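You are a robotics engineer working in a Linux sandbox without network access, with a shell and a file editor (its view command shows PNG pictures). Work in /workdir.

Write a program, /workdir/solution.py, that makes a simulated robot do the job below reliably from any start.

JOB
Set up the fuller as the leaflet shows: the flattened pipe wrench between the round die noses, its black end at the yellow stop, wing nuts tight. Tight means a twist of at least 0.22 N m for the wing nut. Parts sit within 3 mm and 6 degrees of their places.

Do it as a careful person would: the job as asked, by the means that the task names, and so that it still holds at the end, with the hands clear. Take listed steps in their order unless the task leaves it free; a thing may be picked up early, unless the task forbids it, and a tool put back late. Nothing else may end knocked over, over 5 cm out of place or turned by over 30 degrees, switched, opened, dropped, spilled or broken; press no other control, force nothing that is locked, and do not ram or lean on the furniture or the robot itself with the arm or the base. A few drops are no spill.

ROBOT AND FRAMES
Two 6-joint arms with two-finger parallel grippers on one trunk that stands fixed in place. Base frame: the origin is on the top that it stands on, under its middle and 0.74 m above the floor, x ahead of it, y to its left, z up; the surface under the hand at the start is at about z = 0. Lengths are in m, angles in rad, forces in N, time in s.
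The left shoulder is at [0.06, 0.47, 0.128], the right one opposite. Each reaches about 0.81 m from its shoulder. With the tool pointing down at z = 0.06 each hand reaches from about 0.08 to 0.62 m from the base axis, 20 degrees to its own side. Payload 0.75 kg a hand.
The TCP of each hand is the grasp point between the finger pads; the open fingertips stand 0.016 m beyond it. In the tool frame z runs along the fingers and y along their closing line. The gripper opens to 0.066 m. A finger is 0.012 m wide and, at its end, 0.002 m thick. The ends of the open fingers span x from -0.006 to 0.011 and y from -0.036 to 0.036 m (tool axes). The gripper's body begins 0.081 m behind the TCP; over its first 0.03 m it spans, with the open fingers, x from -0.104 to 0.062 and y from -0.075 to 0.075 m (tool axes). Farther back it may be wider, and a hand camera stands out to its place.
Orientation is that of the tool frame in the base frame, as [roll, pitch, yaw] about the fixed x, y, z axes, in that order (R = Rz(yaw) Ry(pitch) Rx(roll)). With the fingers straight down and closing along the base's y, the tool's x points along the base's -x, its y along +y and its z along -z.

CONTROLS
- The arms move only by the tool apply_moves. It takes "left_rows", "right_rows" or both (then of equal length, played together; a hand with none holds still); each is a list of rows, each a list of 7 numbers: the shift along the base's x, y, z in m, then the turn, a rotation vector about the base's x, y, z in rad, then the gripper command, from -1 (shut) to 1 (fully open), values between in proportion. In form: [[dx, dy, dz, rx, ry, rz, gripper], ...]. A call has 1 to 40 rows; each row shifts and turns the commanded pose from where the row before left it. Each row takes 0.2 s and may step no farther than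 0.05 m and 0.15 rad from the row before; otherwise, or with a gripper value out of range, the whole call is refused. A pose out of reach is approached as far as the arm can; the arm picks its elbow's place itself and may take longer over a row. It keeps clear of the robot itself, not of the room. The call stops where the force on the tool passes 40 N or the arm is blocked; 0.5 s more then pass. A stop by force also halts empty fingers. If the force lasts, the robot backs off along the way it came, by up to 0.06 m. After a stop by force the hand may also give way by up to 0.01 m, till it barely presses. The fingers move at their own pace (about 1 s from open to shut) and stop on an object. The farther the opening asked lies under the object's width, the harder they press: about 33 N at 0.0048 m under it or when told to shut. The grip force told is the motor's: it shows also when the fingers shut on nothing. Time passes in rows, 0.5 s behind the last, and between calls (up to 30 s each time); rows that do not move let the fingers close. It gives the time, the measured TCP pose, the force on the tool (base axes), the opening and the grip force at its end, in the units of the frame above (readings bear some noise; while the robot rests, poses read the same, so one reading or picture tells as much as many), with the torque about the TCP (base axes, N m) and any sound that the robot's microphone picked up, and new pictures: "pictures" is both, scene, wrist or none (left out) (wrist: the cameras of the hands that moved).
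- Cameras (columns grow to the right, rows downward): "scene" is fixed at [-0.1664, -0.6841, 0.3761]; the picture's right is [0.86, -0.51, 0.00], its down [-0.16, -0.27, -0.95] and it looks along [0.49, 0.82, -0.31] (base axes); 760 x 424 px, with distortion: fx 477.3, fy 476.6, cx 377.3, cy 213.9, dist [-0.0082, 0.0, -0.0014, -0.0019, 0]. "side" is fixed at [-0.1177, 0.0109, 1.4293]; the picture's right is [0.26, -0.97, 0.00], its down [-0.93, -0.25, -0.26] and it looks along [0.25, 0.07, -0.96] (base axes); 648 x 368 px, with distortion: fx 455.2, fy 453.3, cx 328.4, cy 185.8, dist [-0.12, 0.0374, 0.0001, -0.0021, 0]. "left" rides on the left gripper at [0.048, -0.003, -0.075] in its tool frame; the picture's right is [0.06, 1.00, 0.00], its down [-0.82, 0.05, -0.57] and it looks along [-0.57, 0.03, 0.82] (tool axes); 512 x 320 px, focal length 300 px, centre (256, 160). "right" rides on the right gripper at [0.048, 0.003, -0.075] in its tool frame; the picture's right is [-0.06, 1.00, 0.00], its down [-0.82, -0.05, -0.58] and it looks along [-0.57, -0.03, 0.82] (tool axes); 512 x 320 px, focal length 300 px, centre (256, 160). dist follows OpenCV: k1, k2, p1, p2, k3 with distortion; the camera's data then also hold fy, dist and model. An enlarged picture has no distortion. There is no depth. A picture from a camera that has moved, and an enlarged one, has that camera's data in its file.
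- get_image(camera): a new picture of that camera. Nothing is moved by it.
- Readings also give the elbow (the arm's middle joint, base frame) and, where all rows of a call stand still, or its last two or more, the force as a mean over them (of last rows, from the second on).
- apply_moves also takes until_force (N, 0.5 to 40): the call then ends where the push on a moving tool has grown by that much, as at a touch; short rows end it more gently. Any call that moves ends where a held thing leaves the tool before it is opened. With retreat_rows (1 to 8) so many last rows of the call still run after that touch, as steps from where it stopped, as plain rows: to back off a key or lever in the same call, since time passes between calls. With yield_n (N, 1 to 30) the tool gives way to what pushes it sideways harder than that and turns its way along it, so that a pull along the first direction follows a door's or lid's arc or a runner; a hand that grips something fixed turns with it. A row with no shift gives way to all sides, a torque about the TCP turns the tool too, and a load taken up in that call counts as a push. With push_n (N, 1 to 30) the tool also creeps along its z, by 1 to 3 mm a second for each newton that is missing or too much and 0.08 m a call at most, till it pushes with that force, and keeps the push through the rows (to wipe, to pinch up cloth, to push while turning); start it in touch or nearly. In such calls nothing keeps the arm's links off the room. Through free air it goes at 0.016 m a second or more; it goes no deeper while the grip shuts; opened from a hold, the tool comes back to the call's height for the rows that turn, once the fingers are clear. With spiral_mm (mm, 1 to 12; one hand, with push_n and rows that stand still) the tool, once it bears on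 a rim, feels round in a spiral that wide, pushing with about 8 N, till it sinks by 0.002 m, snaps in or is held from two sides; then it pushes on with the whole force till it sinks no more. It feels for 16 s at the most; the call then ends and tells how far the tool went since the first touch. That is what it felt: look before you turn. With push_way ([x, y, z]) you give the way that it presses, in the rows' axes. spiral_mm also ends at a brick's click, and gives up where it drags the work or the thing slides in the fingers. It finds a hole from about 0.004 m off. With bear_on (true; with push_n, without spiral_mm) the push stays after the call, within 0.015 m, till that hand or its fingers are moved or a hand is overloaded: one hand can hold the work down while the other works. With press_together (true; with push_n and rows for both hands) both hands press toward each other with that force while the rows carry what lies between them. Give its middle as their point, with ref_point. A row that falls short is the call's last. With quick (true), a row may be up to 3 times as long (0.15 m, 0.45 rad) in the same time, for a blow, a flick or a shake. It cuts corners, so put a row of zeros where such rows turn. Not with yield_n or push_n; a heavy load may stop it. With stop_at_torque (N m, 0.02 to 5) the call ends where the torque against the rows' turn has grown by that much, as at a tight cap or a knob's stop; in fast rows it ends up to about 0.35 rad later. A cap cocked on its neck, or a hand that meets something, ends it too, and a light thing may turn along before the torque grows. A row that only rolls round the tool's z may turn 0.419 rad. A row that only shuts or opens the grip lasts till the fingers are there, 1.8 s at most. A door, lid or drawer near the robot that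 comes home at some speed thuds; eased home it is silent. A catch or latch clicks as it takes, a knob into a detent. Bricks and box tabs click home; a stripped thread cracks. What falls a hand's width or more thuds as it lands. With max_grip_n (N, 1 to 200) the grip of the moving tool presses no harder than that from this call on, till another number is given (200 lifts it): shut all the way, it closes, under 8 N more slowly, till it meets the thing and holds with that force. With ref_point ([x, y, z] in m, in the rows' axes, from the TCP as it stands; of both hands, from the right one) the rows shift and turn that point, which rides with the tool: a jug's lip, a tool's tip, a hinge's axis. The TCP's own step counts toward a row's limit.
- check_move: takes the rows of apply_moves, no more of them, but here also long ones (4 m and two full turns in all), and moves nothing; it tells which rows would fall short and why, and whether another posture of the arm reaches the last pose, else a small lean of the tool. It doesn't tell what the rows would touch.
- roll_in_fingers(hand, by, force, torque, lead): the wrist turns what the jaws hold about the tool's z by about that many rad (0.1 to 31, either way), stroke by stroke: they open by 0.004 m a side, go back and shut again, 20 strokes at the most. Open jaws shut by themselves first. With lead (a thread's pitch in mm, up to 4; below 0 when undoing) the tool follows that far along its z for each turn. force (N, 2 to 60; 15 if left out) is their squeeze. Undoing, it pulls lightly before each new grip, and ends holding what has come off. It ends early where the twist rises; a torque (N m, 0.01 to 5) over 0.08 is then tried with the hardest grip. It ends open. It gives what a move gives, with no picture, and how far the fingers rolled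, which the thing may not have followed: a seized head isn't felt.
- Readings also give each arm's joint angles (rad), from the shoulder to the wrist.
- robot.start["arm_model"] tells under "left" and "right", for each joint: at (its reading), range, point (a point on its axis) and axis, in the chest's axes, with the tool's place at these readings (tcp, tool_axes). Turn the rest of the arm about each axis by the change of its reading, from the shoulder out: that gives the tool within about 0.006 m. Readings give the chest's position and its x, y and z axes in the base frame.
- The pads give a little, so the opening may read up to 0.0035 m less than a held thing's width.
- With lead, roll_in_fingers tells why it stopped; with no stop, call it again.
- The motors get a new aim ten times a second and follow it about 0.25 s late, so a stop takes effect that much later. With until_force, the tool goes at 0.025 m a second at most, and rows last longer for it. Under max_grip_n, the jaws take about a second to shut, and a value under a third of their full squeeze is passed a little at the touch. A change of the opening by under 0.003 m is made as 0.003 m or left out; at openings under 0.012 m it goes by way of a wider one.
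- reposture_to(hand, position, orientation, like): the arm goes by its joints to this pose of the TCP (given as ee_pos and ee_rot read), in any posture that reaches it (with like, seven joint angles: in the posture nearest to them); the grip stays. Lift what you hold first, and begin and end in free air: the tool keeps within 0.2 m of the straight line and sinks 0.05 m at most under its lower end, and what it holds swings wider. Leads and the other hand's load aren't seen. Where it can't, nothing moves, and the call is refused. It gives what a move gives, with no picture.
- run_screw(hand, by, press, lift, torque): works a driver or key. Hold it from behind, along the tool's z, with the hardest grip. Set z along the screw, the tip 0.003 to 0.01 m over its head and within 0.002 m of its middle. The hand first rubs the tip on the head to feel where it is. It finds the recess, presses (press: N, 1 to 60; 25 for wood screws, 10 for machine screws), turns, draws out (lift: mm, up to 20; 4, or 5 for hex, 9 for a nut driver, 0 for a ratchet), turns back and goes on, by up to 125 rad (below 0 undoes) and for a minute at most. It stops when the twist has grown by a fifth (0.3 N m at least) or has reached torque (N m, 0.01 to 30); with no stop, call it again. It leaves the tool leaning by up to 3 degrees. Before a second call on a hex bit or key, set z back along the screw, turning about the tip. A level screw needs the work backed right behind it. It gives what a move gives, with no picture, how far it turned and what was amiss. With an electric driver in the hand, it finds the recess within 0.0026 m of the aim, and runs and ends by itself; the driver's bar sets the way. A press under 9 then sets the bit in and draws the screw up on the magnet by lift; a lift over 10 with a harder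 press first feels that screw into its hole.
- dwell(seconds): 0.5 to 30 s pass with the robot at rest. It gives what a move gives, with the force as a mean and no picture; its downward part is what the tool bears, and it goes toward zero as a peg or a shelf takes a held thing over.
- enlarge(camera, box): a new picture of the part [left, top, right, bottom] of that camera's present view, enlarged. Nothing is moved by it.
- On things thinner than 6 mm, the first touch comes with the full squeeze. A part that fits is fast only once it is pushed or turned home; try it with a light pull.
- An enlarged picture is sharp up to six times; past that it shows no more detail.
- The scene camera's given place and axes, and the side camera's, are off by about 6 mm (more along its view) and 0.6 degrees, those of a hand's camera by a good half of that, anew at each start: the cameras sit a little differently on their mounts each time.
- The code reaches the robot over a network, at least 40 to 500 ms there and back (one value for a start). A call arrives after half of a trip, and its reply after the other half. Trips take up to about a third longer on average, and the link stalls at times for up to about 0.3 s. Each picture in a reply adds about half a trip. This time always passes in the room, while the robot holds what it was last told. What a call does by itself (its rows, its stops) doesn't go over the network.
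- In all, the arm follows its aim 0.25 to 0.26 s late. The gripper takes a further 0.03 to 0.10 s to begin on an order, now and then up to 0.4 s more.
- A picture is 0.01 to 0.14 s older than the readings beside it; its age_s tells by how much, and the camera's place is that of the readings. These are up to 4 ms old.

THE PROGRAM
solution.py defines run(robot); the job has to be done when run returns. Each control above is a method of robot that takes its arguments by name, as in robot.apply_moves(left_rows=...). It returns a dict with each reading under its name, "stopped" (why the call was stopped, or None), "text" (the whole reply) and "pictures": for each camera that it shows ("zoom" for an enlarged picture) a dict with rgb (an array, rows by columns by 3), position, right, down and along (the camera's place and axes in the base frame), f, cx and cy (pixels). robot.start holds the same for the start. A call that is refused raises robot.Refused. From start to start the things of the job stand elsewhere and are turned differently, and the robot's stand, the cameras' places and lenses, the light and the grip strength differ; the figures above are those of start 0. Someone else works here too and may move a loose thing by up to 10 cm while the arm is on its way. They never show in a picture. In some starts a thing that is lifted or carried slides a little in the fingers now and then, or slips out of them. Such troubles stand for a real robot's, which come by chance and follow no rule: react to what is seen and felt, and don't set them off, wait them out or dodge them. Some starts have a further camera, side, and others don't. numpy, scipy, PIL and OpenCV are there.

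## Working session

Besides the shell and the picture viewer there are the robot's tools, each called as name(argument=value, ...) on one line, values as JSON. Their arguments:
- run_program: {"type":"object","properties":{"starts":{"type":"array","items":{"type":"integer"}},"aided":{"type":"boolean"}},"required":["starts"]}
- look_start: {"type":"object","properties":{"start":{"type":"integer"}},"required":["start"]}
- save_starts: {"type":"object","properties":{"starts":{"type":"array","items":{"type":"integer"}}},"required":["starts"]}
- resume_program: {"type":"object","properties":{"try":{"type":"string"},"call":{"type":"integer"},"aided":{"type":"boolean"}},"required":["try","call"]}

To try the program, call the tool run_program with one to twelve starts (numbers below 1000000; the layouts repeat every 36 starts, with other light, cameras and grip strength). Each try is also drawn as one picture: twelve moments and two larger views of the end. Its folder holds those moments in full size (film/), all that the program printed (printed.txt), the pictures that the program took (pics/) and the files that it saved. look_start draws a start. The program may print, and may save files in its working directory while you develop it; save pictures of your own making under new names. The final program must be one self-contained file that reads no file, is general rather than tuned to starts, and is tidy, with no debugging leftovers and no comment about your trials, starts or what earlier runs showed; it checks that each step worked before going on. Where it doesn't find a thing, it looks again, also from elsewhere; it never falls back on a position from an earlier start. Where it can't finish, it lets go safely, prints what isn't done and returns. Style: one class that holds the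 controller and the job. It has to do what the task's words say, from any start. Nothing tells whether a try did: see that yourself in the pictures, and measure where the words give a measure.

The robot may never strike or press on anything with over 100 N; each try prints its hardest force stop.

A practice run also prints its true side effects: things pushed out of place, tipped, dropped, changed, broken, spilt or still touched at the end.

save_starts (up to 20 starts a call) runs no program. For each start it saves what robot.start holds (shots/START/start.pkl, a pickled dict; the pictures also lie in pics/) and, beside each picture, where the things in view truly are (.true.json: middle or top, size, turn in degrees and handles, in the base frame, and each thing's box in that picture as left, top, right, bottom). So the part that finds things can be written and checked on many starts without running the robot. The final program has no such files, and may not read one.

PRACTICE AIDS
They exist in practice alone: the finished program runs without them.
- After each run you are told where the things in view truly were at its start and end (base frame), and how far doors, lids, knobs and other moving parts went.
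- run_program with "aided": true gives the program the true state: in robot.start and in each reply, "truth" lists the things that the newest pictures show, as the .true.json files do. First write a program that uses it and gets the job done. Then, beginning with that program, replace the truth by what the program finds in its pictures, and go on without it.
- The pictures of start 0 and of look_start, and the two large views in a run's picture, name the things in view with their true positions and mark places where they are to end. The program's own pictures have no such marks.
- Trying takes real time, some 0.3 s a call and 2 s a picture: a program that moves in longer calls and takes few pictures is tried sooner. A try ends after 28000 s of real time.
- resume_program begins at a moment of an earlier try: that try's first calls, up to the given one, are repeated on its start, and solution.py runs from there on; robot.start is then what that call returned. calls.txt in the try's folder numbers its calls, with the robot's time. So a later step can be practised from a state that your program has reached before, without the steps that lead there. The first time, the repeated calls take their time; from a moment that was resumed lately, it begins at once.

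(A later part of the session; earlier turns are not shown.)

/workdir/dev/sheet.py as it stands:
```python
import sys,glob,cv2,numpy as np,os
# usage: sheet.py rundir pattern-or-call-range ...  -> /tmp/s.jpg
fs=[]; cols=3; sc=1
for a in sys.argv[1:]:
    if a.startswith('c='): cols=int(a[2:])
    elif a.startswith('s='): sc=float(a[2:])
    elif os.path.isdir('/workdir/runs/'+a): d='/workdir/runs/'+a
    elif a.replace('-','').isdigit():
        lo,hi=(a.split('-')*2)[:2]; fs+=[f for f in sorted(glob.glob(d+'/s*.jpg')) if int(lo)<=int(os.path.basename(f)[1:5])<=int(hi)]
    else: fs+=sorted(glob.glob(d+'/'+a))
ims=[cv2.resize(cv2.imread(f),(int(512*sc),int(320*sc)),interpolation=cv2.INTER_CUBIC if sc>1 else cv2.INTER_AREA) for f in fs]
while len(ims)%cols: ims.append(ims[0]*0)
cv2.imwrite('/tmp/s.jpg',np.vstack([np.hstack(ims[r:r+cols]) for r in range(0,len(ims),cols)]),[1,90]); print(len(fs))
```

run_program(starts=[360,368,370,374,375,377,380,381,382,383,384,385])

```text
start 360: the program ran to its end; ended at 2467 s after 1300 calls; force stops 0; side effects: none; picture: runs/046_start360/film.png
truly, at the start (base frame, m): short round-nosed die middle [0.3, -0.15, 0.021], turned -90.0 degrees; stock rest middle [0.381, 0.301, 0.023], turned -128.0 degrees; flattened pipe wrench middle [0.28, 0.525, 0.008], turned 69.0 degrees; die guide middle [0.302, 0.399, 0.013], turned 1.0 degrees; long round-nosed die middle [0.37, -0.23, 0.036], turned -90.0 degrees; spacer sleeve middle [0.092, 0.064, 0.027], turned 73.0 degrees; spacer sleeve middle [0.202, 0.048, 0.027], turned 167.0 degrees; wing nut middle [0.151, -0.098, 0.012], turned -108.0 degrees; wing nut middle [0.088, -0.249, 0.012], turned 37.0 degrees; long flat die middle [0.37, -0.15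, 0.036], turned -90.0 degrees; short flat die middle [0.3, -0.23, 0.021], turned -90.0 degrees; leaflet middle [0.592, 0.094, 0.133], turned -70.0 degrees
truly, at the end (base frame, m): short round-nosed die middle [0.33, 0.13, 0.029], turned 90.0 degrees; stock rest middle [0.23, 0.13, 0.035], turned -90.0 degrees; flattened pipe wrench middle [0.303, 0.383, 0.008], turned -92.0 degrees; die guide middle [0.33, 0.13, 0.079], turned 90.0 degrees; long round-nosed die middle [0.33, 0.13, 0.078], turned -90.0 degrees; spacer sleeve middle [0.329, 0.055, 0.039], turned -86.0 degrees; spacer sleeve middle [0.33, 0.205, 0.039], turned -163.0 degrees; wing nut middle [0.33, 0.205, 0.09], turned 146.0 degrees; wing nut middle [0.33, 0.055, 0.09], turned 150.0 degrees; short flat die middle [0.3, -0.23, 0.021], turned -90.0 degrees; long flat die middle [0.37, -0.15, 0.036], turned -90.0 degrees
DEV LIMIT

start 368: the program ran to its end; ended at 1190 s after 755 calls; force stops 0; side effects: none; picture: runs/046_start368/film.png
truly, at the start (base frame, m): short round-nosed die middle [0.3, -0.2, 0.021], turned -90.0 degrees; stock rest middle [0.167, 0.177, 0.023], turned -89.0 degrees; flattened pipe wrench middle [0.215, 0.487, 0.008], turned -22.0 degrees; die guide middle [0.416, 0.265, 0.013], turned -84.0 degrees; long round-nosed die middle [0.37, -0.28, 0.036], turned -90.0 degrees; spacer sleeve middle [0.112, -0.021, 0.027], turned 91.0 degrees; spacer sleeve middle [0.255, 0.191, 0.027], turned -177.0 degrees; wing nut middle [0.101, -0.126, 0.012], turned -165.0 degrees; wing nut middle [0.228, -0.238, 0.012], turned -66.0 degrees; long flat die middle [0.37, -0.2, 0.036], turned -90.0 degrees; short flat die middle [0.3, -0.28, 0.021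], turned -90.0 degrees; leaflet middle [0.676, 0.16, 0.133], turned -93.0 degrees
truly, at the end (base frame, m): short round-nosed die middle [0.33, 0.08, 0.029], turned -90.0 degrees; stock rest middle [0.23, 0.079, 0.035], turned -90.0 degrees; flattened pipe wrench middle [0.267, 0.071, 0.054], turned -90.0 degrees; die guide middle [0.33, 0.079, 0.079], turned -90.0 degrees; long round-nosed die middle [0.33, 0.079, 0.085], turned -90.0 degrees; spacer sleeve middle [0.331, 0.005, 0.039], turned 135.0 degrees; spacer sleeve middle [0.33, 0.155, 0.039], turned -162.0 degrees; wing nut middle [0.33, 0.155, 0.09], turned 145.0 degrees; wing nut middle [0.33, 0.005, 0.09], turned 135.0 degrees; short flat die middle [0.3, -0.28, 0.021], turned -90.0 degrees; long flat die middle [0.37, -0.2, 0.036], turned -90.0 degrees

start 370: the program ran to its end; ended at 1027 s after 766 calls; force stops 0; side effects: none; picture: runs/046_start370/film.png
truly, at the start (base frame, m): short round-nosed die middle [0.25, -0.2, 0.021], turned -90.0 degrees; stock rest middle [0.102, 0.133, 0.023], turned 110.0 degrees; flattened pipe wrench middle [0.289, 0.341, 0.008], turned -70.0 degrees; die guide middle [0.336, 0.539, 0.013], turned -153.0 degrees; long round-nosed die middle [0.32, -0.28, 0.036], turned -90.0 degrees; spacer sleeve middle [0.201, -0.03, 0.027], turned 33.0 degrees; spacer sleeve middle [0.28, 0.247, 0.027], turned -102.0 degrees; wing nut middle [0.096, -0.189, 0.012], turned -116.0 degrees; wing nut middle [0.134, -0.285, 0.012], turned -100.0 degrees; long flat die middle [0.32, -0.2, 0.036], turned -90.0 degrees; short flat die middle [0.25, -0.28, 0.021], turned -90.0 degrees; leaflet middle [0.52, -0.034, 0.133], turned -89.0 degrees
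truly, at the end (base frame, m): short round-nosed die middle [0.28, 0.08, 0.029], turned 90.0 degrees; stock rest middle [0.18, 0.079, 0.035], turned 90.0 degrees; flattened pipe wrench middle [0.217, 0.068, 0.054], turned -90.0 degrees; die guide middle [0.28, 0.08, 0.079], turned -90.0 degrees; long round-nosed die middle [0.28, 0.08, 0.085], turned -90.0 degrees; spacer sleeve middle [0.28, 0.156, 0.039], turned 75.0 degrees; spacer sleeve middle [0.28, 0.005, 0.039], turned -117.0 degrees; wing nut middle [0.28, 0.155, 0.09], turned 146.0 degrees; wing nut middle [0.28, 0.005, 0.09], turned 152.0 degrees; short flat die middle [0.25, -0.28, 0.021], turned -90.0 degrees; long flat die middle [0.32, -0.2, 0.036], turned -90.0 degrees; chain middle [0.61, -0.445, 0.025], turned -90.0 degrees; work gloves middle [0.611, 0.567, 0.013], turned -90.0 degrees

start 374: the program ran to its end; ended at 979 s after 573 calls; force stops 0; side effects: none; picture: runs/046_start374/film.png
truly, at the start (base frame, m): short round-nosed die middle [0.3, -0.2, 0.021], turned -90.0 degrees; stock rest middle [0.433, 0.144, 0.023], turned 101.0 degrees; flattened pipe wrench middle [0.424, 0.458, 0.008], turned 33.0 degrees; die guide middle [0.2, 0.263, 0.013], turned -73.0 degrees; long round-nosed die middle [0.37, -0.28, 0.036], turned -90.0 degrees; spacer sleeve middle [0.119, 0.067, 0.027], turned 52.0 degrees; spacer sleeve middle [0.088, -0.215, 0.027], turned -95.0 degrees; wing nut middle [0.129, -0.152, 0.012], turned 69.0 degrees; wing nut middle [0.187, -0.257, 0.012], turned -103.0 degrees; long flat die middle [0.37, -0.2, 0.036], turned -90.0 degrees; short flat die middle [0.3, -0.28, 0.021], turned -90.0 degrees; leaflet middle [0.605, 0.068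, 0.133], turned -97.0 degrees
truly, at the end (base frame, m): short round-nosed die middle [0.331, 0.08, 0.029], turned -90.0 degrees; stock rest middle [0.23, 0.079, 0.035], turned -90.0 degrees; flattened pipe wrench middle [0.267, 0.07, 0.054], turned -90.0 degrees; die guide middle [0.329, 0.081, 0.079], turned -90.0 degrees; long round-nosed die middle [0.329, 0.08, 0.085], turned 90.0 degrees; spacer sleeve middle [0.33, 0.155, 0.039], turned -5.0 degrees; spacer sleeve middle [0.33, 0.005, 0.039], turned 101.0 degrees; wing nut middle [0.33, 0.155, 0.09], turned 148.0 degrees; wing nut middle [0.33, 0.005, 0.09], turned -29.0 degrees; short flat die middle [0.3, -0.28, 0.021], turned -90.0 degrees; long flat die middle [0.37, -0.2, 0.036], turned -90.0 degrees

start 375: the program ran to its end; ended at 946 s after 630 calls; force stops 0; side effects: none; picture: runs/046_start375/film.png
truly, at the start (base frame, m): short round-nosed die middle [0.3, -0.2, 0.021], turned -90.0 degrees; stock rest middle [0.363, 0.379, 0.023], turned 159.0 degrees; flattened pipe wrench middle [0.292, 0.479, 0.008], turned -70.0 degrees; die guide middle [0.388, 0.251, 0.013], turned 156.0 degrees; long round-nosed die middle [0.37, -0.28, 0.036], turned -90.0 degrees; spacer sleeve middle [0.26, 0.273, 0.027], turned -144.0 degrees; spacer sleeve middle [0.304, -0.091, 0.027], turned 56.0 degrees; wing nut middle [0.127, -0.074, 0.012], turned -66.0 degrees; wing nut middle [0.154, -0.25, 0.012], turned 179.0 degrees; long flat die middle [0.37, -0.2, 0.036], turned -90.0 degrees; short flat die middle [0.3, -0.28, 0.021], turned -90.0 degrees; leaflet middle [0.61, -0.045, 0.133], turned -95.0 degrees; chain middle [0.66, -0.445, 0.025], turned -90.0 degrees
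truly, at the end (base frame, m): short round-nosed die middle [0.33, 0.08, 0.029], turned -90.0 degrees; stock rest middle [0.23, 0.08, 0.035], turned 90.0 degrees; flattened pipe wrench middle [0.267, 0.07, 0.054], turned -90.0 degrees; die guide middle [0.33, 0.08, 0.079], turned -90.0 degrees; long round-nosed die middle [0.33, 0.08, 0.085], turned -90.0 degrees; spacer sleeve middle [0.33, 0.156, 0.039], turned -144.0 degrees; spacer sleeve middle [0.33, 0.005, 0.039], turned 57.0 degrees; wing nut middle [0.33, 0.155, 0.09], turned 150.0 degrees; wing nut middle [0.33, 0.005, 0.09], turned 148.0 degrees; short flat die middle [0.3, -0.28, 0.021], turned -90.0 degrees; long flat die middle [0.37, -0.2, 0.036], turned -90.0 degrees

start 377: the program ran to its end; ended at 1209 s after 663 calls; force stops 0; side effects: none; picture: runs/046_start377/film.png
truly, at the start (base frame, m): short round-nosed die middle [0.3, -0.15, 0.021], turned -90.0 degrees; stock rest middle [0.2, 0.216, 0.023], turned -131.0 degrees; flattened pipe wrench middle [0.326, 0.54, 0.008], turned 120.0 degrees; die guide middle [0.095, 0.204, 0.013], turned 125.0 degrees; long round-nosed die middle [0.37, -0.23, 0.036], turned -90.0 degrees; spacer sleeve middle [0.448, 0.0, 0.027], turned -125.0 degrees; spacer sleeve middle [0.2, -0.076, 0.027], turned -79.0 degrees; wing nut middle [0.086, -0.044, 0.012], turned -92.0 degrees; wing nut middle [0.134, -0.132, 0.012], turned -179.0 degrees; long flat die middle [0.37, -0.15, 0.036], turned -90.0 degrees; short flat die middle [0.3, -0.23, 0.021], turned -90.0 degrees; leaflet middle [0.648, 0.164, 0.133], turned -97.0 degrees
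truly, at the end (base frame, m): short round-nosed die middle [0.33, 0.13, 0.029], turned 90.0 degrees; stock rest middle [0.23, 0.13, 0.035], turned -90.0 degrees; flattened pipe wrench middle [0.267, 0.121, 0.054], turned -90.0 degrees; die guide middle [0.33, 0.13, 0.079], turned 90.0 degrees; long round-nosed die middle [0.33, 0.13, 0.085], turned 90.0 degrees; spacer sleeve middle [0.33, 0.205, 0.039], turned 98.0 degrees; spacer sleeve middle [0.33, 0.055, 0.039], turned 146.0 degrees; wing nut middle [0.33, 0.205, 0.09], turned 132.0 degrees; wing nut middle [0.33, 0.055, 0.09], turned 121.0 degrees; short flat die middle [0.3, -0.23, 0.021], turned -90.0 degrees; long flat die middle [0.37, -0.15, 0.036], turned -90.0 degrees

start 380: the program ran to its end; ended at 2486 s after 1294 calls; force stops 0; side effects: none; picture: runs/046_start380/film.png
truly, at the start (base frame, m): short round-nosed die middle [0.3, -0.25, 0.021], turned -90.0 degrees; stock rest middle [0.302, 0.293, 0.023], turned -115.0 degrees; flattened pipe wrench middle [0.27, 0.401, 0.008], turned -106.0 degrees; die guide middle [0.453, 0.234, 0.013], turned -68.0 degrees; long round-nosed die middle [0.37, -0.33, 0.036], turned -90.0 degrees; spacer sleeve middle [0.3, -0.142, 0.027], turned 30.0 degrees; spacer sleeve middle [0.264, -0.228, 0.027], turned -143.0 degrees; wing nut middle [0.116, -0.186, 0.012], turned -73.0 degrees; wing nut middle [0.201, -0.325, 0.012], turned -88.0 degrees; long flat die middle [0.37, -0.25, 0.036], turned -90.0 degrees; short flat die middle [0.3, -0.33, 0.021], turned -90.0 degrees; work gloves middle [0.661, 0.517, 0.013], turned -90.0 degrees
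truly, at the end (base frame, m): short round-nosed die middle [0.33, 0.03, 0.029], turned -90.0 degrees; stock rest middle [0.23, 0.03, 0.035], turned -90.0 degrees; flattened pipe wrench middle [0.32, -0.028, 0.021], turned -170.0 degrees; die guide middle [0.453, 0.234, 0.013], turned -68.0 degrees; long round-nosed die middle [0.37, -0.33, 0.036], turned -90.0 degrees; spacer sleeve middle [0.3, -0.142, 0.027], turned 30.0 degrees; spacer sleeve middle [0.264, -0.228, 0.027], turned -143.0 degrees; wing nut middle [0.116, -0.186, 0.012], turned -73.0 degrees; wing nut middle [0.201, -0.325, 0.012], turned -88.0 degrees; short flat die middle [0.3, -0.33, 0.021], turned -90.0 degrees; long flat die middle [0.37, -0.25, 0.036], turned -90.0 degrees
Not done: wrench, sleeve, guide, wing nut, long die (wrench: no hand can take it).

start 381: the program ran to its end; ended at 1589 s after 1000 calls; force stops 0; side effects: none; picture: runs/046_start381/film.png
truly, at the start (base frame, m): short round-nosed die middle [0.25, -0.3, 0.021], turned -90.0 degrees; stock rest middle [0.204, 0.146, 0.023], turned 159.0 degrees; flattened pipe wrench middle [0.163, 0.322, 0.008], turned 127.0 degrees; die guide middle [0.051, 0.126, 0.013], turned 9.0 degrees; long round-nosed die middle [0.32, -0.38, 0.036], turned -90.0 degrees; spacer sleeve middle [0.136, -0.18, 0.027], turned -15.0 degrees; spacer sleeve middle [0.228, -0.479, 0.027], turned -50.0 degrees; wing nut middle [0.074, -0.226, 0.012], turned 65.0 degrees; wing nut middle [0.133, -0.29, 0.012], turned -96.0 degrees; long flat die middle [0.32, -0.3, 0.036], turned -90.0 degrees; short flat die middle [0.25, -0.38, 0.021], turned -90.0 degrees; work gloves middle [0.611, 0.467, 0.013], turned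 -90.0 degrees
truly, at the end (base frame, m): short round-nosed die middle [0.28, -0.02, 0.029], turned -90.0 degrees; stock rest middle [0.18, -0.02, 0.035], turned -90.0 degrees; flattened pipe wrench middle [0.217, -0.03, 0.054], turned -90.0 degrees; die guide middle [0.28, -0.021, 0.079], turned 90.0 degrees; long round-nosed die middle [0.28, -0.021, 0.085], turned -90.0 degrees; spacer sleeve middle [0.28, -0.096, 0.039], turned 0.0 degrees; spacer sleeve middle [0.28, 0.055, 0.039], turned -110.0 degrees; wing nut middle [0.28, 0.055, 0.09], turned -38.0 degrees; wing nut middle [0.28, -0.095, 0.09], turned 148.0 degrees; short flat die middle [0.25, -0.38, 0.021], turned -90.0 degrees; long flat die middle [0.32, -0.3, 0.036], turned -90.0 degrees; work gloves middle [0.611, 0.467, 0.013], turned -90.0 degrees; chain middle [0.61, -0.545, 0.025], turned -90.0 degrees
truly, parts that move: ball valve lever turns from 90 (shut) to 0 (open) degrees: 0 at the start, 0 to 0 on the way, 0 at the end

start 382: the program ran to its end; ended at 1388 s after 762 calls; force stops 0; side effects: none; picture: runs/046_start382/film.png
truly, at the start (base frame, m): short round-nosed die middle [0.3, -0.25, 0.021], turned -90.0 degrees; stock rest middle [0.119, 0.018, 0.023], turned 126.0 degrees; flattened pipe wrench middle [0.2, 0.3, 0.008], turned 58.0 degrees; die guide middle [0.389, 0.304, 0.013], turned -77.0 degrees; long round-nosed die middle [0.37, -0.33, 0.036], turned -90.0 degrees; spacer sleeve middle [0.34, -0.133, 0.027], turned 167.0 degrees; spacer sleeve middle [0.413, 0.112, 0.027], turned 87.0 degrees; wing nut middle [0.132, -0.172, 0.012], turned -119.0 degrees; wing nut middle [0.192, -0.226, 0.012], turned -58.0 degrees; long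 flat die middle [0.37, -0.25, 0.036], turned -90.0 degrees; short flat die middle [0.3, -0.33, 0.021], turned -90.0 degrees; leaflet middle [0.581, 0.029, 0.133], turned -81.0 degrees; chain middle [0.66, -0.495, 0.025], turned -90.0 degrees
truly, at the end (base frame, m): short round-nosed die middle [0.33, 0.03, 0.029], turned 90.0 degrees; stock rest middle [0.23, 0.03, 0.035], turned 90.0 degrees; flattened pipe wrench middle [0.267, 0.02, 0.054], turned -91.0 degrees; die guide middle [0.33, 0.03, 0.079], turned -90.0 degrees; long round-nosed die middle [0.329, 0.031, 0.085], turned 90.0 degrees; spacer sleeve middle [0.33, -0.046, 0.039], turned -172.0 degrees; spacer sleeve middle [0.33, 0.105, 0.039], turned 116.0 degrees; wing nut middle [0.33, -0.045, 0.09], turned 148.0 degrees; wing nut middle [0.33, 0.105, 0.09], turned -33.0 degrees; short flat die middle [0.3, -0.33, 0.021], turned -90.0 degrees; long flat die middle [0.37, -0.25, 0.036], turned -90.0 degrees

start 383: the program ran to its end; ended at 279 s after 147 calls; force stops 1, the hardest at 46 N; side effects: none; picture: runs/046_start383/film.png
truly, at the start (base frame, m): short round-nosed die middle [0.25, -0.2, 0.021], turned -90.0 degrees; stock rest middle [0.353, 0.35, 0.023], turned -144.0 degrees; flattened pipe wrench middle [0.328, 0.455, 0.008], turned 89.0 degrees; die guide middle [0.05, 0.155, 0.013], turned 84.0 degrees; long round-nosed die middle [0.32, -0.28, 0.036], turned -90.0 degrees; spacer sleeve middle [0.389, -0.034, 0.027], turned 153.0 degrees; spacer sleeve middle [0.149, -0.106, 0.027], turned -123.0 degrees; wing nut middle [0.082, -0.072, 0.012], turned -106.0 degrees; wing nut middle [0.07, -0.164, 0.012], turned -118.0 degrees; long flat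 die middle [0.32, -0.2, 0.036], turned -90.0 degrees; short flat die middle [0.25, -0.28, 0.021], turned -90.0 degrees; leaflet middle [0.569, 0.092, 0.133], turned -82.0 degrees; chain middle [0.61, -0.445, 0.025], turned -90.0 degrees
truly, at the end (base frame, m): short round-nosed die middle [0.29, -0.223, 0.024], turned -176.0 degrees; stock rest middle [0.353, 0.35, 0.023], turned -144.0 degrees; flattened pipe wrench middle [0.328, 0.455, 0.008], turned 89.0 degrees; die guide middle [0.05, 0.155, 0.013], turned 84.0 degrees; long round-nosed die middle [0.32, -0.28, 0.036], turned -90.0 degrees; spacer sleeve middle [0.389, -0.034, 0.027], turned 153.0 degrees; spacer sleeve middle [0.149, -0.106, 0.027], turned -123.0 degrees; wing nut middle [0.082, -0.072, 0.012], turned -106.0 degrees; wing nut middle [0.07, -0.164, 0.012], turned -118.0 degrees; short flat die middle [0.25, -0.28, 0.021], turned -90.0 degrees; long flat die middle [0.32, -0.2, 0.036], turned -90.0 degrees; chain middle [0.61, -0.445, 0.025], turned -90.0 degrees; work gloves middle [0.611, 0.567, 0.013], turned -90.0 degrees
Not done: short die, stock rest, wrench, sleeve, guide, wing nut, long die (short die: no hand can take it).

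start 384: the program ran to its end; ended at 1107 s after 855 calls; force stops 0; side effects: none; picture: runs/046_start384/film.png
truly, at the start (base frame, m): short round-nosed die middle [0.3, -0.25, 0.021], turned -90.0 degrees; stock rest middle [0.143, -0.002, 0.023], turned -101.0 degrees; flattened pipe wrench middle [0.303, 0.431, 0.008], turned 73.0 degrees; die guide middle [0.317, 0.251, 0.013], turned 158.0 degrees; long round-nosed die middle [0.37, -0.33, 0.036], turned -90.0 degrees; spacer sleeve middle [0.107, -0.201, 0.027], turned 173.0 degrees; spacer sleeve middle [0.146, 0.229, 0.027], turned -89.0 degrees; wing nut middle [0.29, -0.164, 0.012], turned -111.0 degrees; wing nut middle [0.172, -0.357, 0.012], turned 167.0 degrees; long flat die middle [0.37, -0.25, 0.036], turned -90.0 degrees; short flat die middle [0.3, -0.33, 0.021], turned -90.0 degrees; leaflet middle [0.64, 0.035, 0.133], turned -97.0 degrees
truly, at the end (base frame, m): short round-nosed die middle [0.33, 0.03, 0.029], turned 90.0 degrees; stock rest middle [0.23, 0.03, 0.035], turned -90.0 degrees; flattened pipe wrench middle [0.267, 0.021, 0.054], turned -89.0 degrees; die guide middle [0.33, 0.03, 0.079], turned -90.0 degrees; long round-nosed die middle [0.329, 0.031, 0.085], turned 90.0 degrees; spacer sleeve middle [0.33, -0.044, 0.039], turned 104.0 degrees; spacer sleeve middle [0.33, 0.105, 0.039], turned -74.0 degrees; wing nut middle [0.33, -0.045, 0.09], turned -35.0 degrees; wing nut middle [0.33, 0.105, 0.09], turned -30.0 degrees; short flat die middle [0.3, -0.33, 0.021], turned -90.0 degrees; long flat die middle [0.37, -0.25, 0.036], turned -90.0 degrees

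start 385: the program ran to its end; ended at 1222 s after 671 calls; force stops 0; side effects: none; picture: runs/046_start385/film.png
truly, at the start (base frame, m): short round-nosed die middle [0.3, -0.25, 0.021], turned -90.0 degrees; stock rest middle [0.232, 0.118, 0.023], turned 178.0 degrees; flattened pipe wrench middle [0.15, 0.256, 0.008], turned 29.0 degrees; die guide middle [0.362, 0.427, 0.013], turned -128.0 degrees; long round-nosed die middle [0.37, -0.33, 0.036], turned -90.0 degrees; spacer sleeve middle [0.19, 0.0, 0.027], turned 20.0 degrees; spacer sleeve middle [0.245, -0.119, 0.027], turned -8.0 degrees; wing nut middle [0.09, -0.198, 0.012], turned -107.0 degrees; wing nut middle [0.139, -0.308, 0.012], turned 47.0 degrees; long flat die middle [0.37, -0.25, 0.036], turned -90.0 degrees; short flat die middle [0.3, -0.33, 0.021], turned -90.0 degrees
truly, at the end (base frame, m): short round-nosed die middle [0.33, 0.03, 0.029], turned -90.0 degrees; stock rest middle [0.23, 0.03, 0.035], turned -90.0 degrees; flattened pipe wrench middle [0.267, 0.021, 0.054], turned -89.0 degrees; die guide middle [0.33, 0.03, 0.079], turned -90.0 degrees; long round-nosed die middle [0.329, 0.031, 0.085], turned 90.0 degrees; spacer sleeve middle [0.33, 0.106, 0.039], turned -13.0 degrees; spacer sleeve middle [0.33, -0.045, 0.039], turned -10.0 degrees; wing nut middle [0.33, 0.105, 0.09], turned 147.0 degrees; wing nut middle [0.33, -0.045, 0.09], turned -33.0 degrees; short flat die middle [0.3, -0.33, 0.021], turned -90.0 degrees; long flat die middle [0.37, -0.25, 0.036], turned -90.0 degrees
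```

```bash
cd /workdir; grep -n "LEG\|SETBACK\|RETRY\|SITS\|stopped\|CHECKPOINT\|examine" runs/046_start360/trace.txt | cut -c1-170 | awk 'NR<=200' | grep -v CHECKPOINT | tail -75
```

```text
57:118 189s   SITS stock rest 0.63 0.63 off 0.7 0.63 [-0.  -0.2  0.6  2.4  2.4  3.5]
63:162 189s LEG wrench left 1.69 True 24.00 10.00 start 0.73 lean 0 
66:168 211s SETBACK it is not where it was
68:181 227s examine [(0.66, [359, 509, -1], [-0.0, 0.0, 1.0], 0), (0.28, [323, 521, 16], [0.1, 0.1, 1.0], 0), (0.23, [339, 508, 36], [-0.2, -0.5, 0.9], 0)]
70:183 227s LEG wrench left 5.54 True 24.00 10.00 start 2.58 lean 0 
75:194 273s stopped stopped in row 5 (left hand): the held thing left the tool; the commanded pose is now the measured one
76:195 274s SETBACK it slipped out of the fingers
78:210 293s examine [(0.72, [356, 508, 0], [-0.0, 0.0, 1.0], 0), (0.25, [345, 492, 34], [-0.2, -0.4, 0.9], 0), (0.15, [460, 452, 36], [-0.2, 0.9, 0.5], 2)]
80:212 293s LEG wrench left 13.42 True 24.00 10.00 start 4.46 lean 0 
98:242 363s   SITS wrench 0.62 0.63 off 1.0 0.62 [ 0.1 -0.9 -0.1  0.2  0.2 -2.1]
101:244 363s LEG sleeve left 0.00 True 22.00 0.00 start 0.00 lean 0 
122:276 434s   SITS sleeve 0.47 0.44 off 0.6 0.47 [-0.1 -0.1 -0.3  1.4 -9.7  0.2]
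124:278 434s LEG sleeve left 0.82 True 22.00 20.00 start 0.33 lean 0 
126:282 449s SETBACK it is not where it was
128:301 479s examine [(0.54, [92, 64, 0], [0.0, -0.0, 1.0], 0), (0.48, [-101, -72, 11], [-1.0, 0.0, -0.0], 0), (0.2, [-102, 133, 11], [-1.0, -0.0, -0.0], 0)]
130:306 502s LEG sleeve right 1.72 True 22.00 30.00 start 0.56 lean 0 
149:334 555s stopped stopped in row 5 (right hand): it sank and bears again, or is held from two sides; the commanded pose is now the measured one
154:339 561s   SITS sleeve 0.58 0.59 off 0.5 0.58 [-0.   0.  -0.4  0.7 -4.1 -0. ]
157:346 572s   SITS wrench 0.46 0.47 off 1.0 0.46 [  0.2  -0.5  -0.2   0.3  -3.4 -16.1]
160:348 572s LEG guide left 0.06 True 55.60 0.00 start 0.03 lean 0 
178:379 614s   SITS guide 0.51 0.52 off 0.7 0.51 [-0.5 -0.1  0.1 -1.9 -6.8 -0.5]
181:413 635s LEG wing nut right 1.87 True 20.40 20.00 start 0.72 lean 0 
195:435 672s stopped stopped in row 5 (right hand): it sank and bears again, or is held from two sides; the commanded pose is now the measured one
200:440 678s   SITS wing nut 0.67 0.67 off 1.0 0.67 [ 0.2 -0.4  0.8  9.   3.8 10.5]
240:524 855s stopped stopped in row 16 (left hand): the torque grew by the amount asked; the commanded pose is now the measured one
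247:531 860s LEG wing nut left 1.97 True 20.40 20.00 start 0.92 lean 0 
263:555 898s   SITS wing nut 0.63 0.64 off 0.8 0.63 [ 0.1  0.2  0.8 -0.6  1.9 -9.8]
303:637 1078s stopped stopped in row 16 (left hand): the torque grew by the amount asked; the commanded pose is now the measured one
312:647 1088s   SITS wrench 0.47 0.48 off 1.5 0.47 [  0.2  -0.9  -0.2  -0.   -3.5 -19.2]
315:652 1093s LEG long die right 7.39 True 14.00 40.00 start 0.88 lean 0 
330:682 1156s stopped stopped in row 5 (right hand): it sank and bears again, or is held from two sides; the commanded pose is now the measured one
336:686 1192s RETRY
348:701 1248s RETRY
356:713 1268s RETRY
364:725 1288s RETRY
365:726 1290s SETBACK it does not go in
371:748 1318s examine [(0.41, [343, 102, 89], [0.1, 0.0, -1.0], 24), (0.27, [381, 76, 11], [-0.5, 0.4, 0.8], 3), (0.24, [346, 169, 36], [0.3, 0.4, 0.9], 26)]
372:760 1363s examine [(0.49, [330, 114, 69], [-0.2, 0.8, -0.5], 15), (0.29, [332, 136, 77], [-0.0, -0.3, 1.0], 71), (0.26, [273, 64, 7], [-1.0, -0.0, -0.0], 0)]
374:760 1363s SETBACK no hand can take it
376:772 1409s examine [(0.26, [330, 127, 75], [0.0, 0.3, 1.0], 69), (0.24, [387, 90, 60], [-0.5, 0.8, -0.0], 36), (0.23, [383, 47, 64], [-0.0, 0.0, -1.0], 0)]
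377:818 1513s examine [(-0.03, [371, -231, 3], [-0.0, -0.2, 1.0], 0)]
378:830 1535s examine [(-0.03, [371, -231, 3], [-0.0, -0.2, 1.0], 0)]
379:941 1713s examine [(-0.03, [371, -231, 3], [-0.0, -0.2, 1.0], 0)]
380:953 1731s examine [(-0.03, [371, -231, 3], [-0.0, -0.2, 1.0], 0)]
381:953 1731s SETBACK it is nowhere to be seen
383:965 1747s examine [(0.23, [330, 127, 57], [0.0, -0.1, 1.0], 55), (0.23, [393, 85, 50], [-0.6, 0.8, 0.0], 29), (0.19, [354, 74, 95], [-0.2, 0.4, -0.9], 27)]
384:977 1782s examine [(0.29, [333, 121, 90], [0.1, -0.2, 1.0], 86), (0.25, [349, 136, 33], [-0.6, 0.6, 0.5], 17), (0.18, [348, 154, 35], [-0.9, 0.5, 0.1], 18)]
385:989 1810s examine [(0.58, [330, 80, 86], [-0.3, 0.5, -0.8], 20), (0.56, [315, 28, 77], [-0.0, 0.9, -0.5], 27), (0.52, [322, 1, 62], [-0.2, 0.9, -0.4], 13)]
387:991 1810s LEG long die left 22.38 False 44.00 30.00 start 7.08 lean 22 
391:999 1847s SETBACK it is not where it was
393:1018 1877s examine [(0.7, [222, 38, 7], [-1.0, 0.0, -0.0], 0), (0.28, [183, 36, 66], [-0.3, 0.3, -0.9], 0), (0.14, [278, 78, 60], [0.3, 0.8, -0.5], 8)]
395:1020 1877s LEG long die left 26.55 False 44.00 40.00 start 7.82 lean -12 
407:1046 1943s LEG long die left 8.31 True 44.00 50.00 start 5.46 lean 0 
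413:1060 1963s stopped stopped in row 1 (left hand): the held thing left the tool; the commanded pose is now the measured one
414:1060 1963s SETBACK it slipped out of the fingers
416:1075 1986s examine [(0.72, [387, 400, 7], [-1.0, -0.0, -0.0], 0), (0.16, [385, 257, 27], [0.5, 0.9, -0.1], 0)]
418:1077 1986s LEG long die left 17.88 False 44.00 0.00 start 1.34 lean 0 
427:1091 2029s stopped stopped in row 4 (left hand): the held thing left the tool; the commanded pose is now the measured one
428:1091 2029s SETBACK the way there is blocked
430:1106 2047s examine [(0.7, [410, 322, 8], [-1.0, -0.0, -0.0], 0), (0.18, [353, 247, 3], [0.5, 0.1, 0.9], 0), (0.06, [375, 399, 32], [-1.0, 0.0, 0.0], 25)]
432:1108 2047s LEG long die left 20.14 True 44.00 50.00 start 9.29 lean 0 
453:1140 2122s   SITS long die 0.73 0.74 off 0.7 0.73 [-0.   0.  -0.7 -0.3 -1.8  3.2]
456:1144 2129s   SITS wrench 0.42 0.51 SLID off 3.6 0.51 [ -2.4  -1.   -1.   12.4  -7.4 -33.1]
458:1148 2132s   SITS wrench 0.43 0.60 SLID off 3.3 0.60 [ -2.5  -0.7   0.3 -12.1  -7.8 -26.5]
460:1150 2132s LEG wrench left 9.72 False 24.00 10.00 start 0.79 lean 0 
468:1165 2156s stopped stopped in row 5 (left hand): the held thing left the tool; the commanded pose is now the measured one
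469:1165 2156s SETBACK the way there is blocked
471:1179 2174s examine [(0.28, [266, 123, 46], [-0.1, 0.0, 1.0], 31), (0.26, [133, 150, 33], [0.0, 1.0, 0.1], 12), (0.22, [257, 134, 69], [-0.4, 0.1, 0.9], 29)]
472:1191 2213s examine [(0.46, [240, 119, 28], [0.2, 0.0, 1.0], 6), (0.15, [206, 145, 117], [-0.9, 0.0, 0.5], 23), (0.09, [191, 65, 78], [-0.3, -0.9, 0.4], 21)]
473:1203 2256s examine [(0.42, [244, 121, 37], [0.0, 0.3, 0.9], 27), (0.15, [203, 140, 116], [-0.9, 0.1, 0.5], 19), (0.09, [190, 65, 77], [-0.2, -0.9, 0.5], 24)]
475:1249 2361s examine [(0.55, [246, 126, 44], [0.0, -0.0, 1.0], 42), (0.25, [239, 119, 15], [-0.1, -0.1, 1.0], 4), (0.24, [129, 135, 41], [0.1, -1.0, 0.1], 9)]
477:1251 2361s LEG wrench left 13.69 False 24.00 0.00 start 1.02 lean 0 
489:1275 2428s LEG wrench left 1.08 True 24.00 10.00 start 0.12 lean 0 
500:1291 2453s SETBACK it has shifted in the fingers
502:1294 2461s stopped stopped in row 19 (left hand): the held thing left the tool; the commanded pose is now the measured one
```

```bash
cd /workdir; sed -n 313,372p runs/046_start360/trace.txt | cut -c1-150 | grep -v "base True"; python3 dev/sheet.py 046_start360 668-728 c=4 s=1 | tail -1; ls runs/046_start360/s06[6-9]* runs/046_start360/s07[0-4]* | xargs -n1 basename | tr '\n' ' '
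```

```text
647 1088s CHECKPOINT wrench
647 1088s CHECKPOINT long die
652 1093s LEG long die right 7.39 True 14.00 40.00 start 0.88 lean 0 
656 1099s   sight long die p0.64 0.52 [-0.8  0.9  0.8  3.8 -0.8 -0. ]
658 1102s   sight long die p0.68 0.49 [-0.3 -0.6 -0.8  2.5  0.6 -1.7]
662 1106s   sight long die p0.84 0.60 [-0.5 -0.1  0.4  2.8  0.4  3.1]
663 1108s grip long die [ 0.9  0.3 -0.3  0.3  6.2  1.6] 13.70 14.00
665 1110s   held long die 0.48 0.54 0.48 [-0.4  0.  -0.1 -0.4 -2.   0.2]
665 1110s   base False 0.00 [0. 0. 0. 0. 0. 0.]
670 1124s   held long die 0.19 0.46 SLID 0.46 [ -6.9   0.    2.5  -0.8 -79.8  -0. ]
670 1124s hover [ -0.1  -6.3  54.2 -91.5  10.7  10. ]
675 1131s   held long die 0.41 0.50 SLID 0.50 [  3.3  -0.    7.4  -0.4 108.4   0.5]
675 1131s hover [ -1.5  10.8  48.2 231.9  -1.3   3.5]
680 1142s cocked [ 3.9  3.5 36.4 40.4 -8.3 -8.6] [ -7.5 -13.7   5.1]
681 1144s lower [ 2.8  1.9 36.3 16.6 -5.7 -8.4] [ -8.1 -12.7  -1.7]
682 1156s stopped stopped in row 5 (right hand): it sank and bears again, or is held from two sides; the commanded pose is now the measured one
682 1156s spiral [ 0.  -2.4 31.5 17.4  4.4 -1. ]
683 1157s lower [ 1.7 -0.3 31.6 24.3 -5.6 -1.9] [-2.7 -8.8 10.2]
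684 1174s spiral [  2.2  -0.3  28.1  52.6 -11.5 -12.5]
685 1176s lower [  4.1   1.5  28.8  28.7  -1.4 -11.7] [ -9.7 -16.9  12.9]
686 1192s spiral [ 4.7  0.7 25.8 -5.3 15.3 13.6]
686 1192s RETRY
688 1195s   held long die 0.36 0.46 SLID 0.46 [  7.6  -0.   -0.8   1.2 135.5  -1.4]
688 1195s hover [ 4.3  3.1 32.3 93.4 28.5 24.2]
693 1201s   held long die 0.61 0.70 SLID 0.70 [ 5.3  0.   1.9  0.3 93.   0.1]
693 1201s hover [  0.7   6.2  51.8 213.8  -0.4  -2.7]
697 1211s cocked [ 1.6  1.  34.8 38.2 -7.6 -2.6] [ -6.8 -15.8   5.6]
698 1213s lower [  1.3   0.   34.4  33.3 -13.   -3.2] [ 6.5  9.6 11.7]
699 1230s spiral [-0.8 -7.4 28.3 12.3 -7.1 -7. ]
700 1231s lower [ 0.1 -8.5 26.9 16.8 -2.5 -0.1] [-3.2 -8.7 11.2]
701 1248s spiral [ -0.4 -15.8  23.1 -37.5   4.4 -32.2]
701 1248s RETRY
703 1251s   held long die 0.28 0.37 SLID 0.37 [ 4.   0.2  4.1 -0.1 67.4  2.6]
703 1251s hover [ -1.6 -22.8  27.6  -0.9   9.3 -45.4]
708 1257s   held long die 0.36 0.40 0.36 [ 0.   0.   0.  -0.3  0.1  0.6]
708 1257s hover [ -2.4   2.4  47.9 118.6   2.5   1.2]
713 1268s cocked [ -0.6 -14.7  21.2  11.4 -10.3  -5.7] [-0.3 -4.1 -3.7]
713 1268s RETRY
715 1271s   held long die 0.38 0.41 0.38 [ 0.  -0.2 -0.  -0.8 -0.1  1.1]
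715 1271s hover [ -7.4 -26.   57.   11.2 -13.   -3.2]
720 1277s   held long die 0.42 0.45 0.42 [-0.  -0.1 -0.  -0.1  0.  -0.3]
720 1277s hover [  0.8   4.2  55.  134.4  -4.5   1.5]
725 1288s cocked [ -0.7 -16.2  26.   16.  -13.2  -7.4] [ -6.7 -13.9  -6.9]
725 1288s RETRY
726 1290s SETBACK it does not go in
727 1292s lower [  0.3   0.2 102.1   5.9  -0.7  -5.2] [11.6 21.4  2.4]
728 1293s lower [ 0.  -0.1 93.7  3.6 -2.8 -1.3] [ 9.8 16.7 -0.3]
729 1295s lower [ 0.6  0.6 88.5  9.4 -5.7  1. ] [11.8 20.2  1.2]
730 1296s lower [  2.8   2.7  87.   29.3 -14.1  -0.5] [ 8.2 13.2  3.2]
733 1300s CHECKPOINT long die
748 1318s examine [(0.41, [343, 102, 89], [0.1, 0.0, -1.0], 24), (0.27, [381, 76, 11], [-0.5, 0.4, 0.8], 3), (0.24, [346, 169, 36], [0.3, 0.4, 0.9], 2
760 1363s examine [(0.49, [330, 114, 69], [-0.2, 0.8, -0.5], 15), (0.29, [332, 136, 77], [-0.0, -0.3, 1.0], 71), (0.26, [273, 64, 7], [-1.0, -0.0, -0.
16
s0662_sight_long_die_p0.84.jpg s0665_base_False.jpg s0665_held_long_die_0.48_0.54.jpg s0670_base_True.jpg s0670_held_long_die_0.19_0.46_SLID.jpg s0675_base_True.jpg s0675_held_long_die_0.41_0.50_SLID.jpg s0688_base_True.jpg s0688_held_long_die_0.36_0.46_SLID.jpg s0693_base_True.jpg s0693_held_long_die_0.61_0.70_SLID.jpg s0703_base_True.jpg s0703_held_long_die_0.28_0.37_SLID.jpg s0708_base_True.jpg s0708_held_long_die_0.36_0.40.jpg s0715_base_True.jpg s0715_held_long_die_0.38_0.41.jpg s0720_base_True.jpg s0720_held_long_die_0.42_0.45.jpg s0748_exam0.jpg s0748_exam1.jpg s0748_exam2.jpg 
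```

```bash
cd /workdir; python3 - <<'E'
import cv2,glob,numpy as np
fs=sorted(f for f in glob.glob('runs/046_start360/s0*held_long*') if 660<int(f.split('/')[-1][1:5])<730)
ims=[cv2.imread(f)[:, 128:384] for f in fs]
ims=[cv2.resize(i,None,fx=1.2,fy=1.2) for i in ims]
for i,f in zip(ims,fs): cv2.putText(i,f.split('/')[-1][1:5],(4,20),0,0.6,(0,0,255),2)
while len(ims)%5: ims.append(ims[0]*0)
cv2.imwrite('/tmp/s.jpg',np.vstack([np.hstack(ims[i:i+5]) for i in range(0,len(ims),5)]))
E
```

```text
(no output)
```

View /tmp/s.jpg

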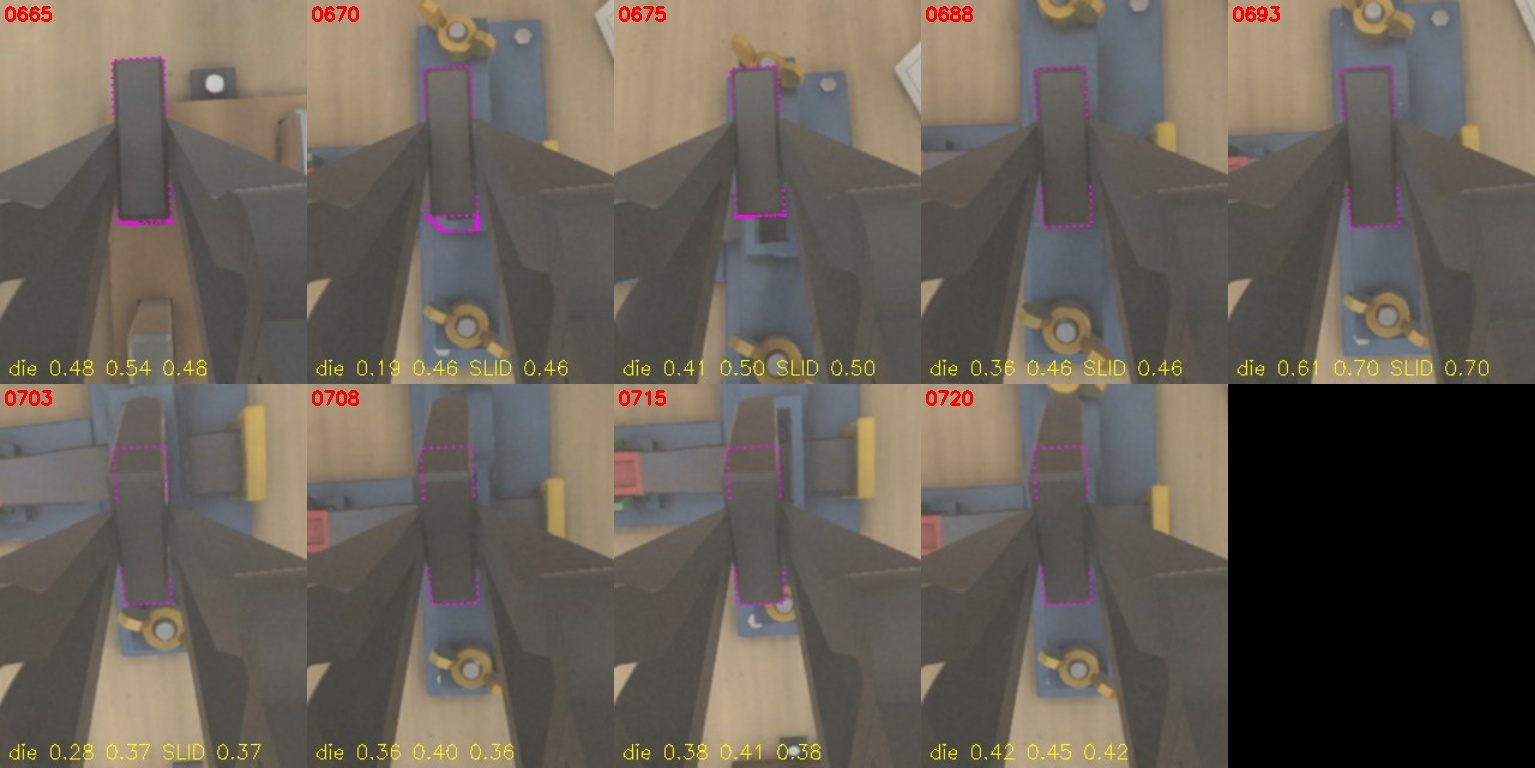

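```bash
cd /workdir; grep -v "base True\|base False" runs/046_start383/trace.txt | cut -c1-190 | head -70
```

```text
34 53s rack 0.42
34 53s guide [(0.56, [58, 150, 0], [-0.0, -0.0, 1.0], 0)]
34 53s wrench [(0.57, [331, 443, 0], [-0.0, -0.0, 1.0], 0)]
34 53s stock rest [(0.5, [359, 348, 0], [0.0, -0.0, 1.0], 0)]
34 53s wing nut [(0.35, [82, -168, 0], [0.0, 0.0, 1.0], 0), (0.33, [93, -77, 0], [0.0, 0.0, 1.0], 0)]
34 53s sleeve [(0.43, [400, -34, 0], [0.0, 0.0, 1.0], 0), (0.34, [160, -110, 0], [-0.0, -0.0, 1.0], 0), (0.21, [52, -14, 0], [-0.0, -0.0, 1.0], 0)]
34 53s CHECKPOINT short die
36 53s LEG short die right 1.96 True 44.00 20.00 start 1.01 lean 0 
40 78s   sight short die p0.93 0.82 [ 0.4  1.3  0.5 -0.3  0.2  0.4]
42 81s   sight short die p0.94 0.60 [ -0.5  -0.1  -0.3  -0.1  -0.1 -12.5]
44 83s   sight short die p0.92 0.64 [ 0.3  0.2 -0.  -0.3 -0.9  7.7]
48 88s grip short die [ 0.3 -0.8  1.1  4.1 -0.6 -2.6] 43.60 44.00
50 91s   held short die 0.45 0.38 0.45 [-0.5 -0.  -0.2 -1.4 -3.9  4.1]
53 94s stopped stopped in row 7 (right hand): the held thing left the tool; the commanded pose is now the measured one
53 94s SETBACK the way there is blocked
55 97s CHECKPOINT short die
67 108s examine [(0.61, [302, -207, 21], [1.0, 0.0, 0.1], 14), (0.14, [259, -201, 1], [0.1, -0.0, 1.0], 0)]
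67 108s CHECKPOINT short die
67 108s SETBACK no hand can take it
67 108s CHECKPOINT short die
79 131s examine [(0.69, [300, -208, 22], [-1.0, -0.0, 0.1], 14), (0.18, [231, 45, 9], [-0.9, 0.0, 0.5], 3), (0.08, [262, -205, 4], [-0.0, 0.0, 1.0], 3)]
79 131s CHECKPOINT short die
79 131s SETBACK no hand can take it
79 131s CHECKPOINT short die
91 160s examine [(0.64, [301, -208, 23], [-1.0, 0.0, -0.1], 13), (0.08, [265, -202, 2], [0.1, 0.0, 1.0], 0)]
91 160s CHECKPOINT short die
91 160s SETBACK no hand can take it
91 160s CHECKPOINT short die
103 183s examine [(0.68, [300, -207, 21], [-1.0, -0.0, 0.1], 14), (0.06, [262, -201, 3], [0.0, 0.1, 1.0], 0)]
103 183s CHECKPOINT short die
103 183s SETBACK no hand can take it
103 183s CHECKPOINT short die
115 209s examine [(0.63, [302, -207, 22], [-1.0, -0.0, 0.1], 15), (0.08, [266, -203, 2], [0.1, 0.1, 1.0], 0)]
115 209s CHECKPOINT short die
115 209s SETBACK no hand can take it
115 209s CHECKPOINT short die
127 235s examine [(0.68, [300, -207, 23], [-1.0, -0.0, 0.0], 15), (0.07, [262, -200, 4], [-0.0, 0.1, 1.0], 0)]
127 235s CHECKPOINT short die
129 235s LEG short die right 34.32 False 44.00 20.00 start 10.05 lean 22 
133 260s   sight short die p0.91 0.45 [  2.4  -0.1  -1.2  -8.3 -23.2  -9.9]
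135 262s   sight short die p0.92 0.50 [  0.5   1.   -0.6 -27.7   4.4  14.1]
138 266s stopped stopped in row 1 (right hand): the force on the tool passed its limit at 46 N (the readings are from after the stop); the commanded pose is now the measured one
138 266s SETBACK the hand met something
140 269s CHECKPOINT short die
140 269s SETBACK no hand can take it
147 279s END cpu 118.63
```

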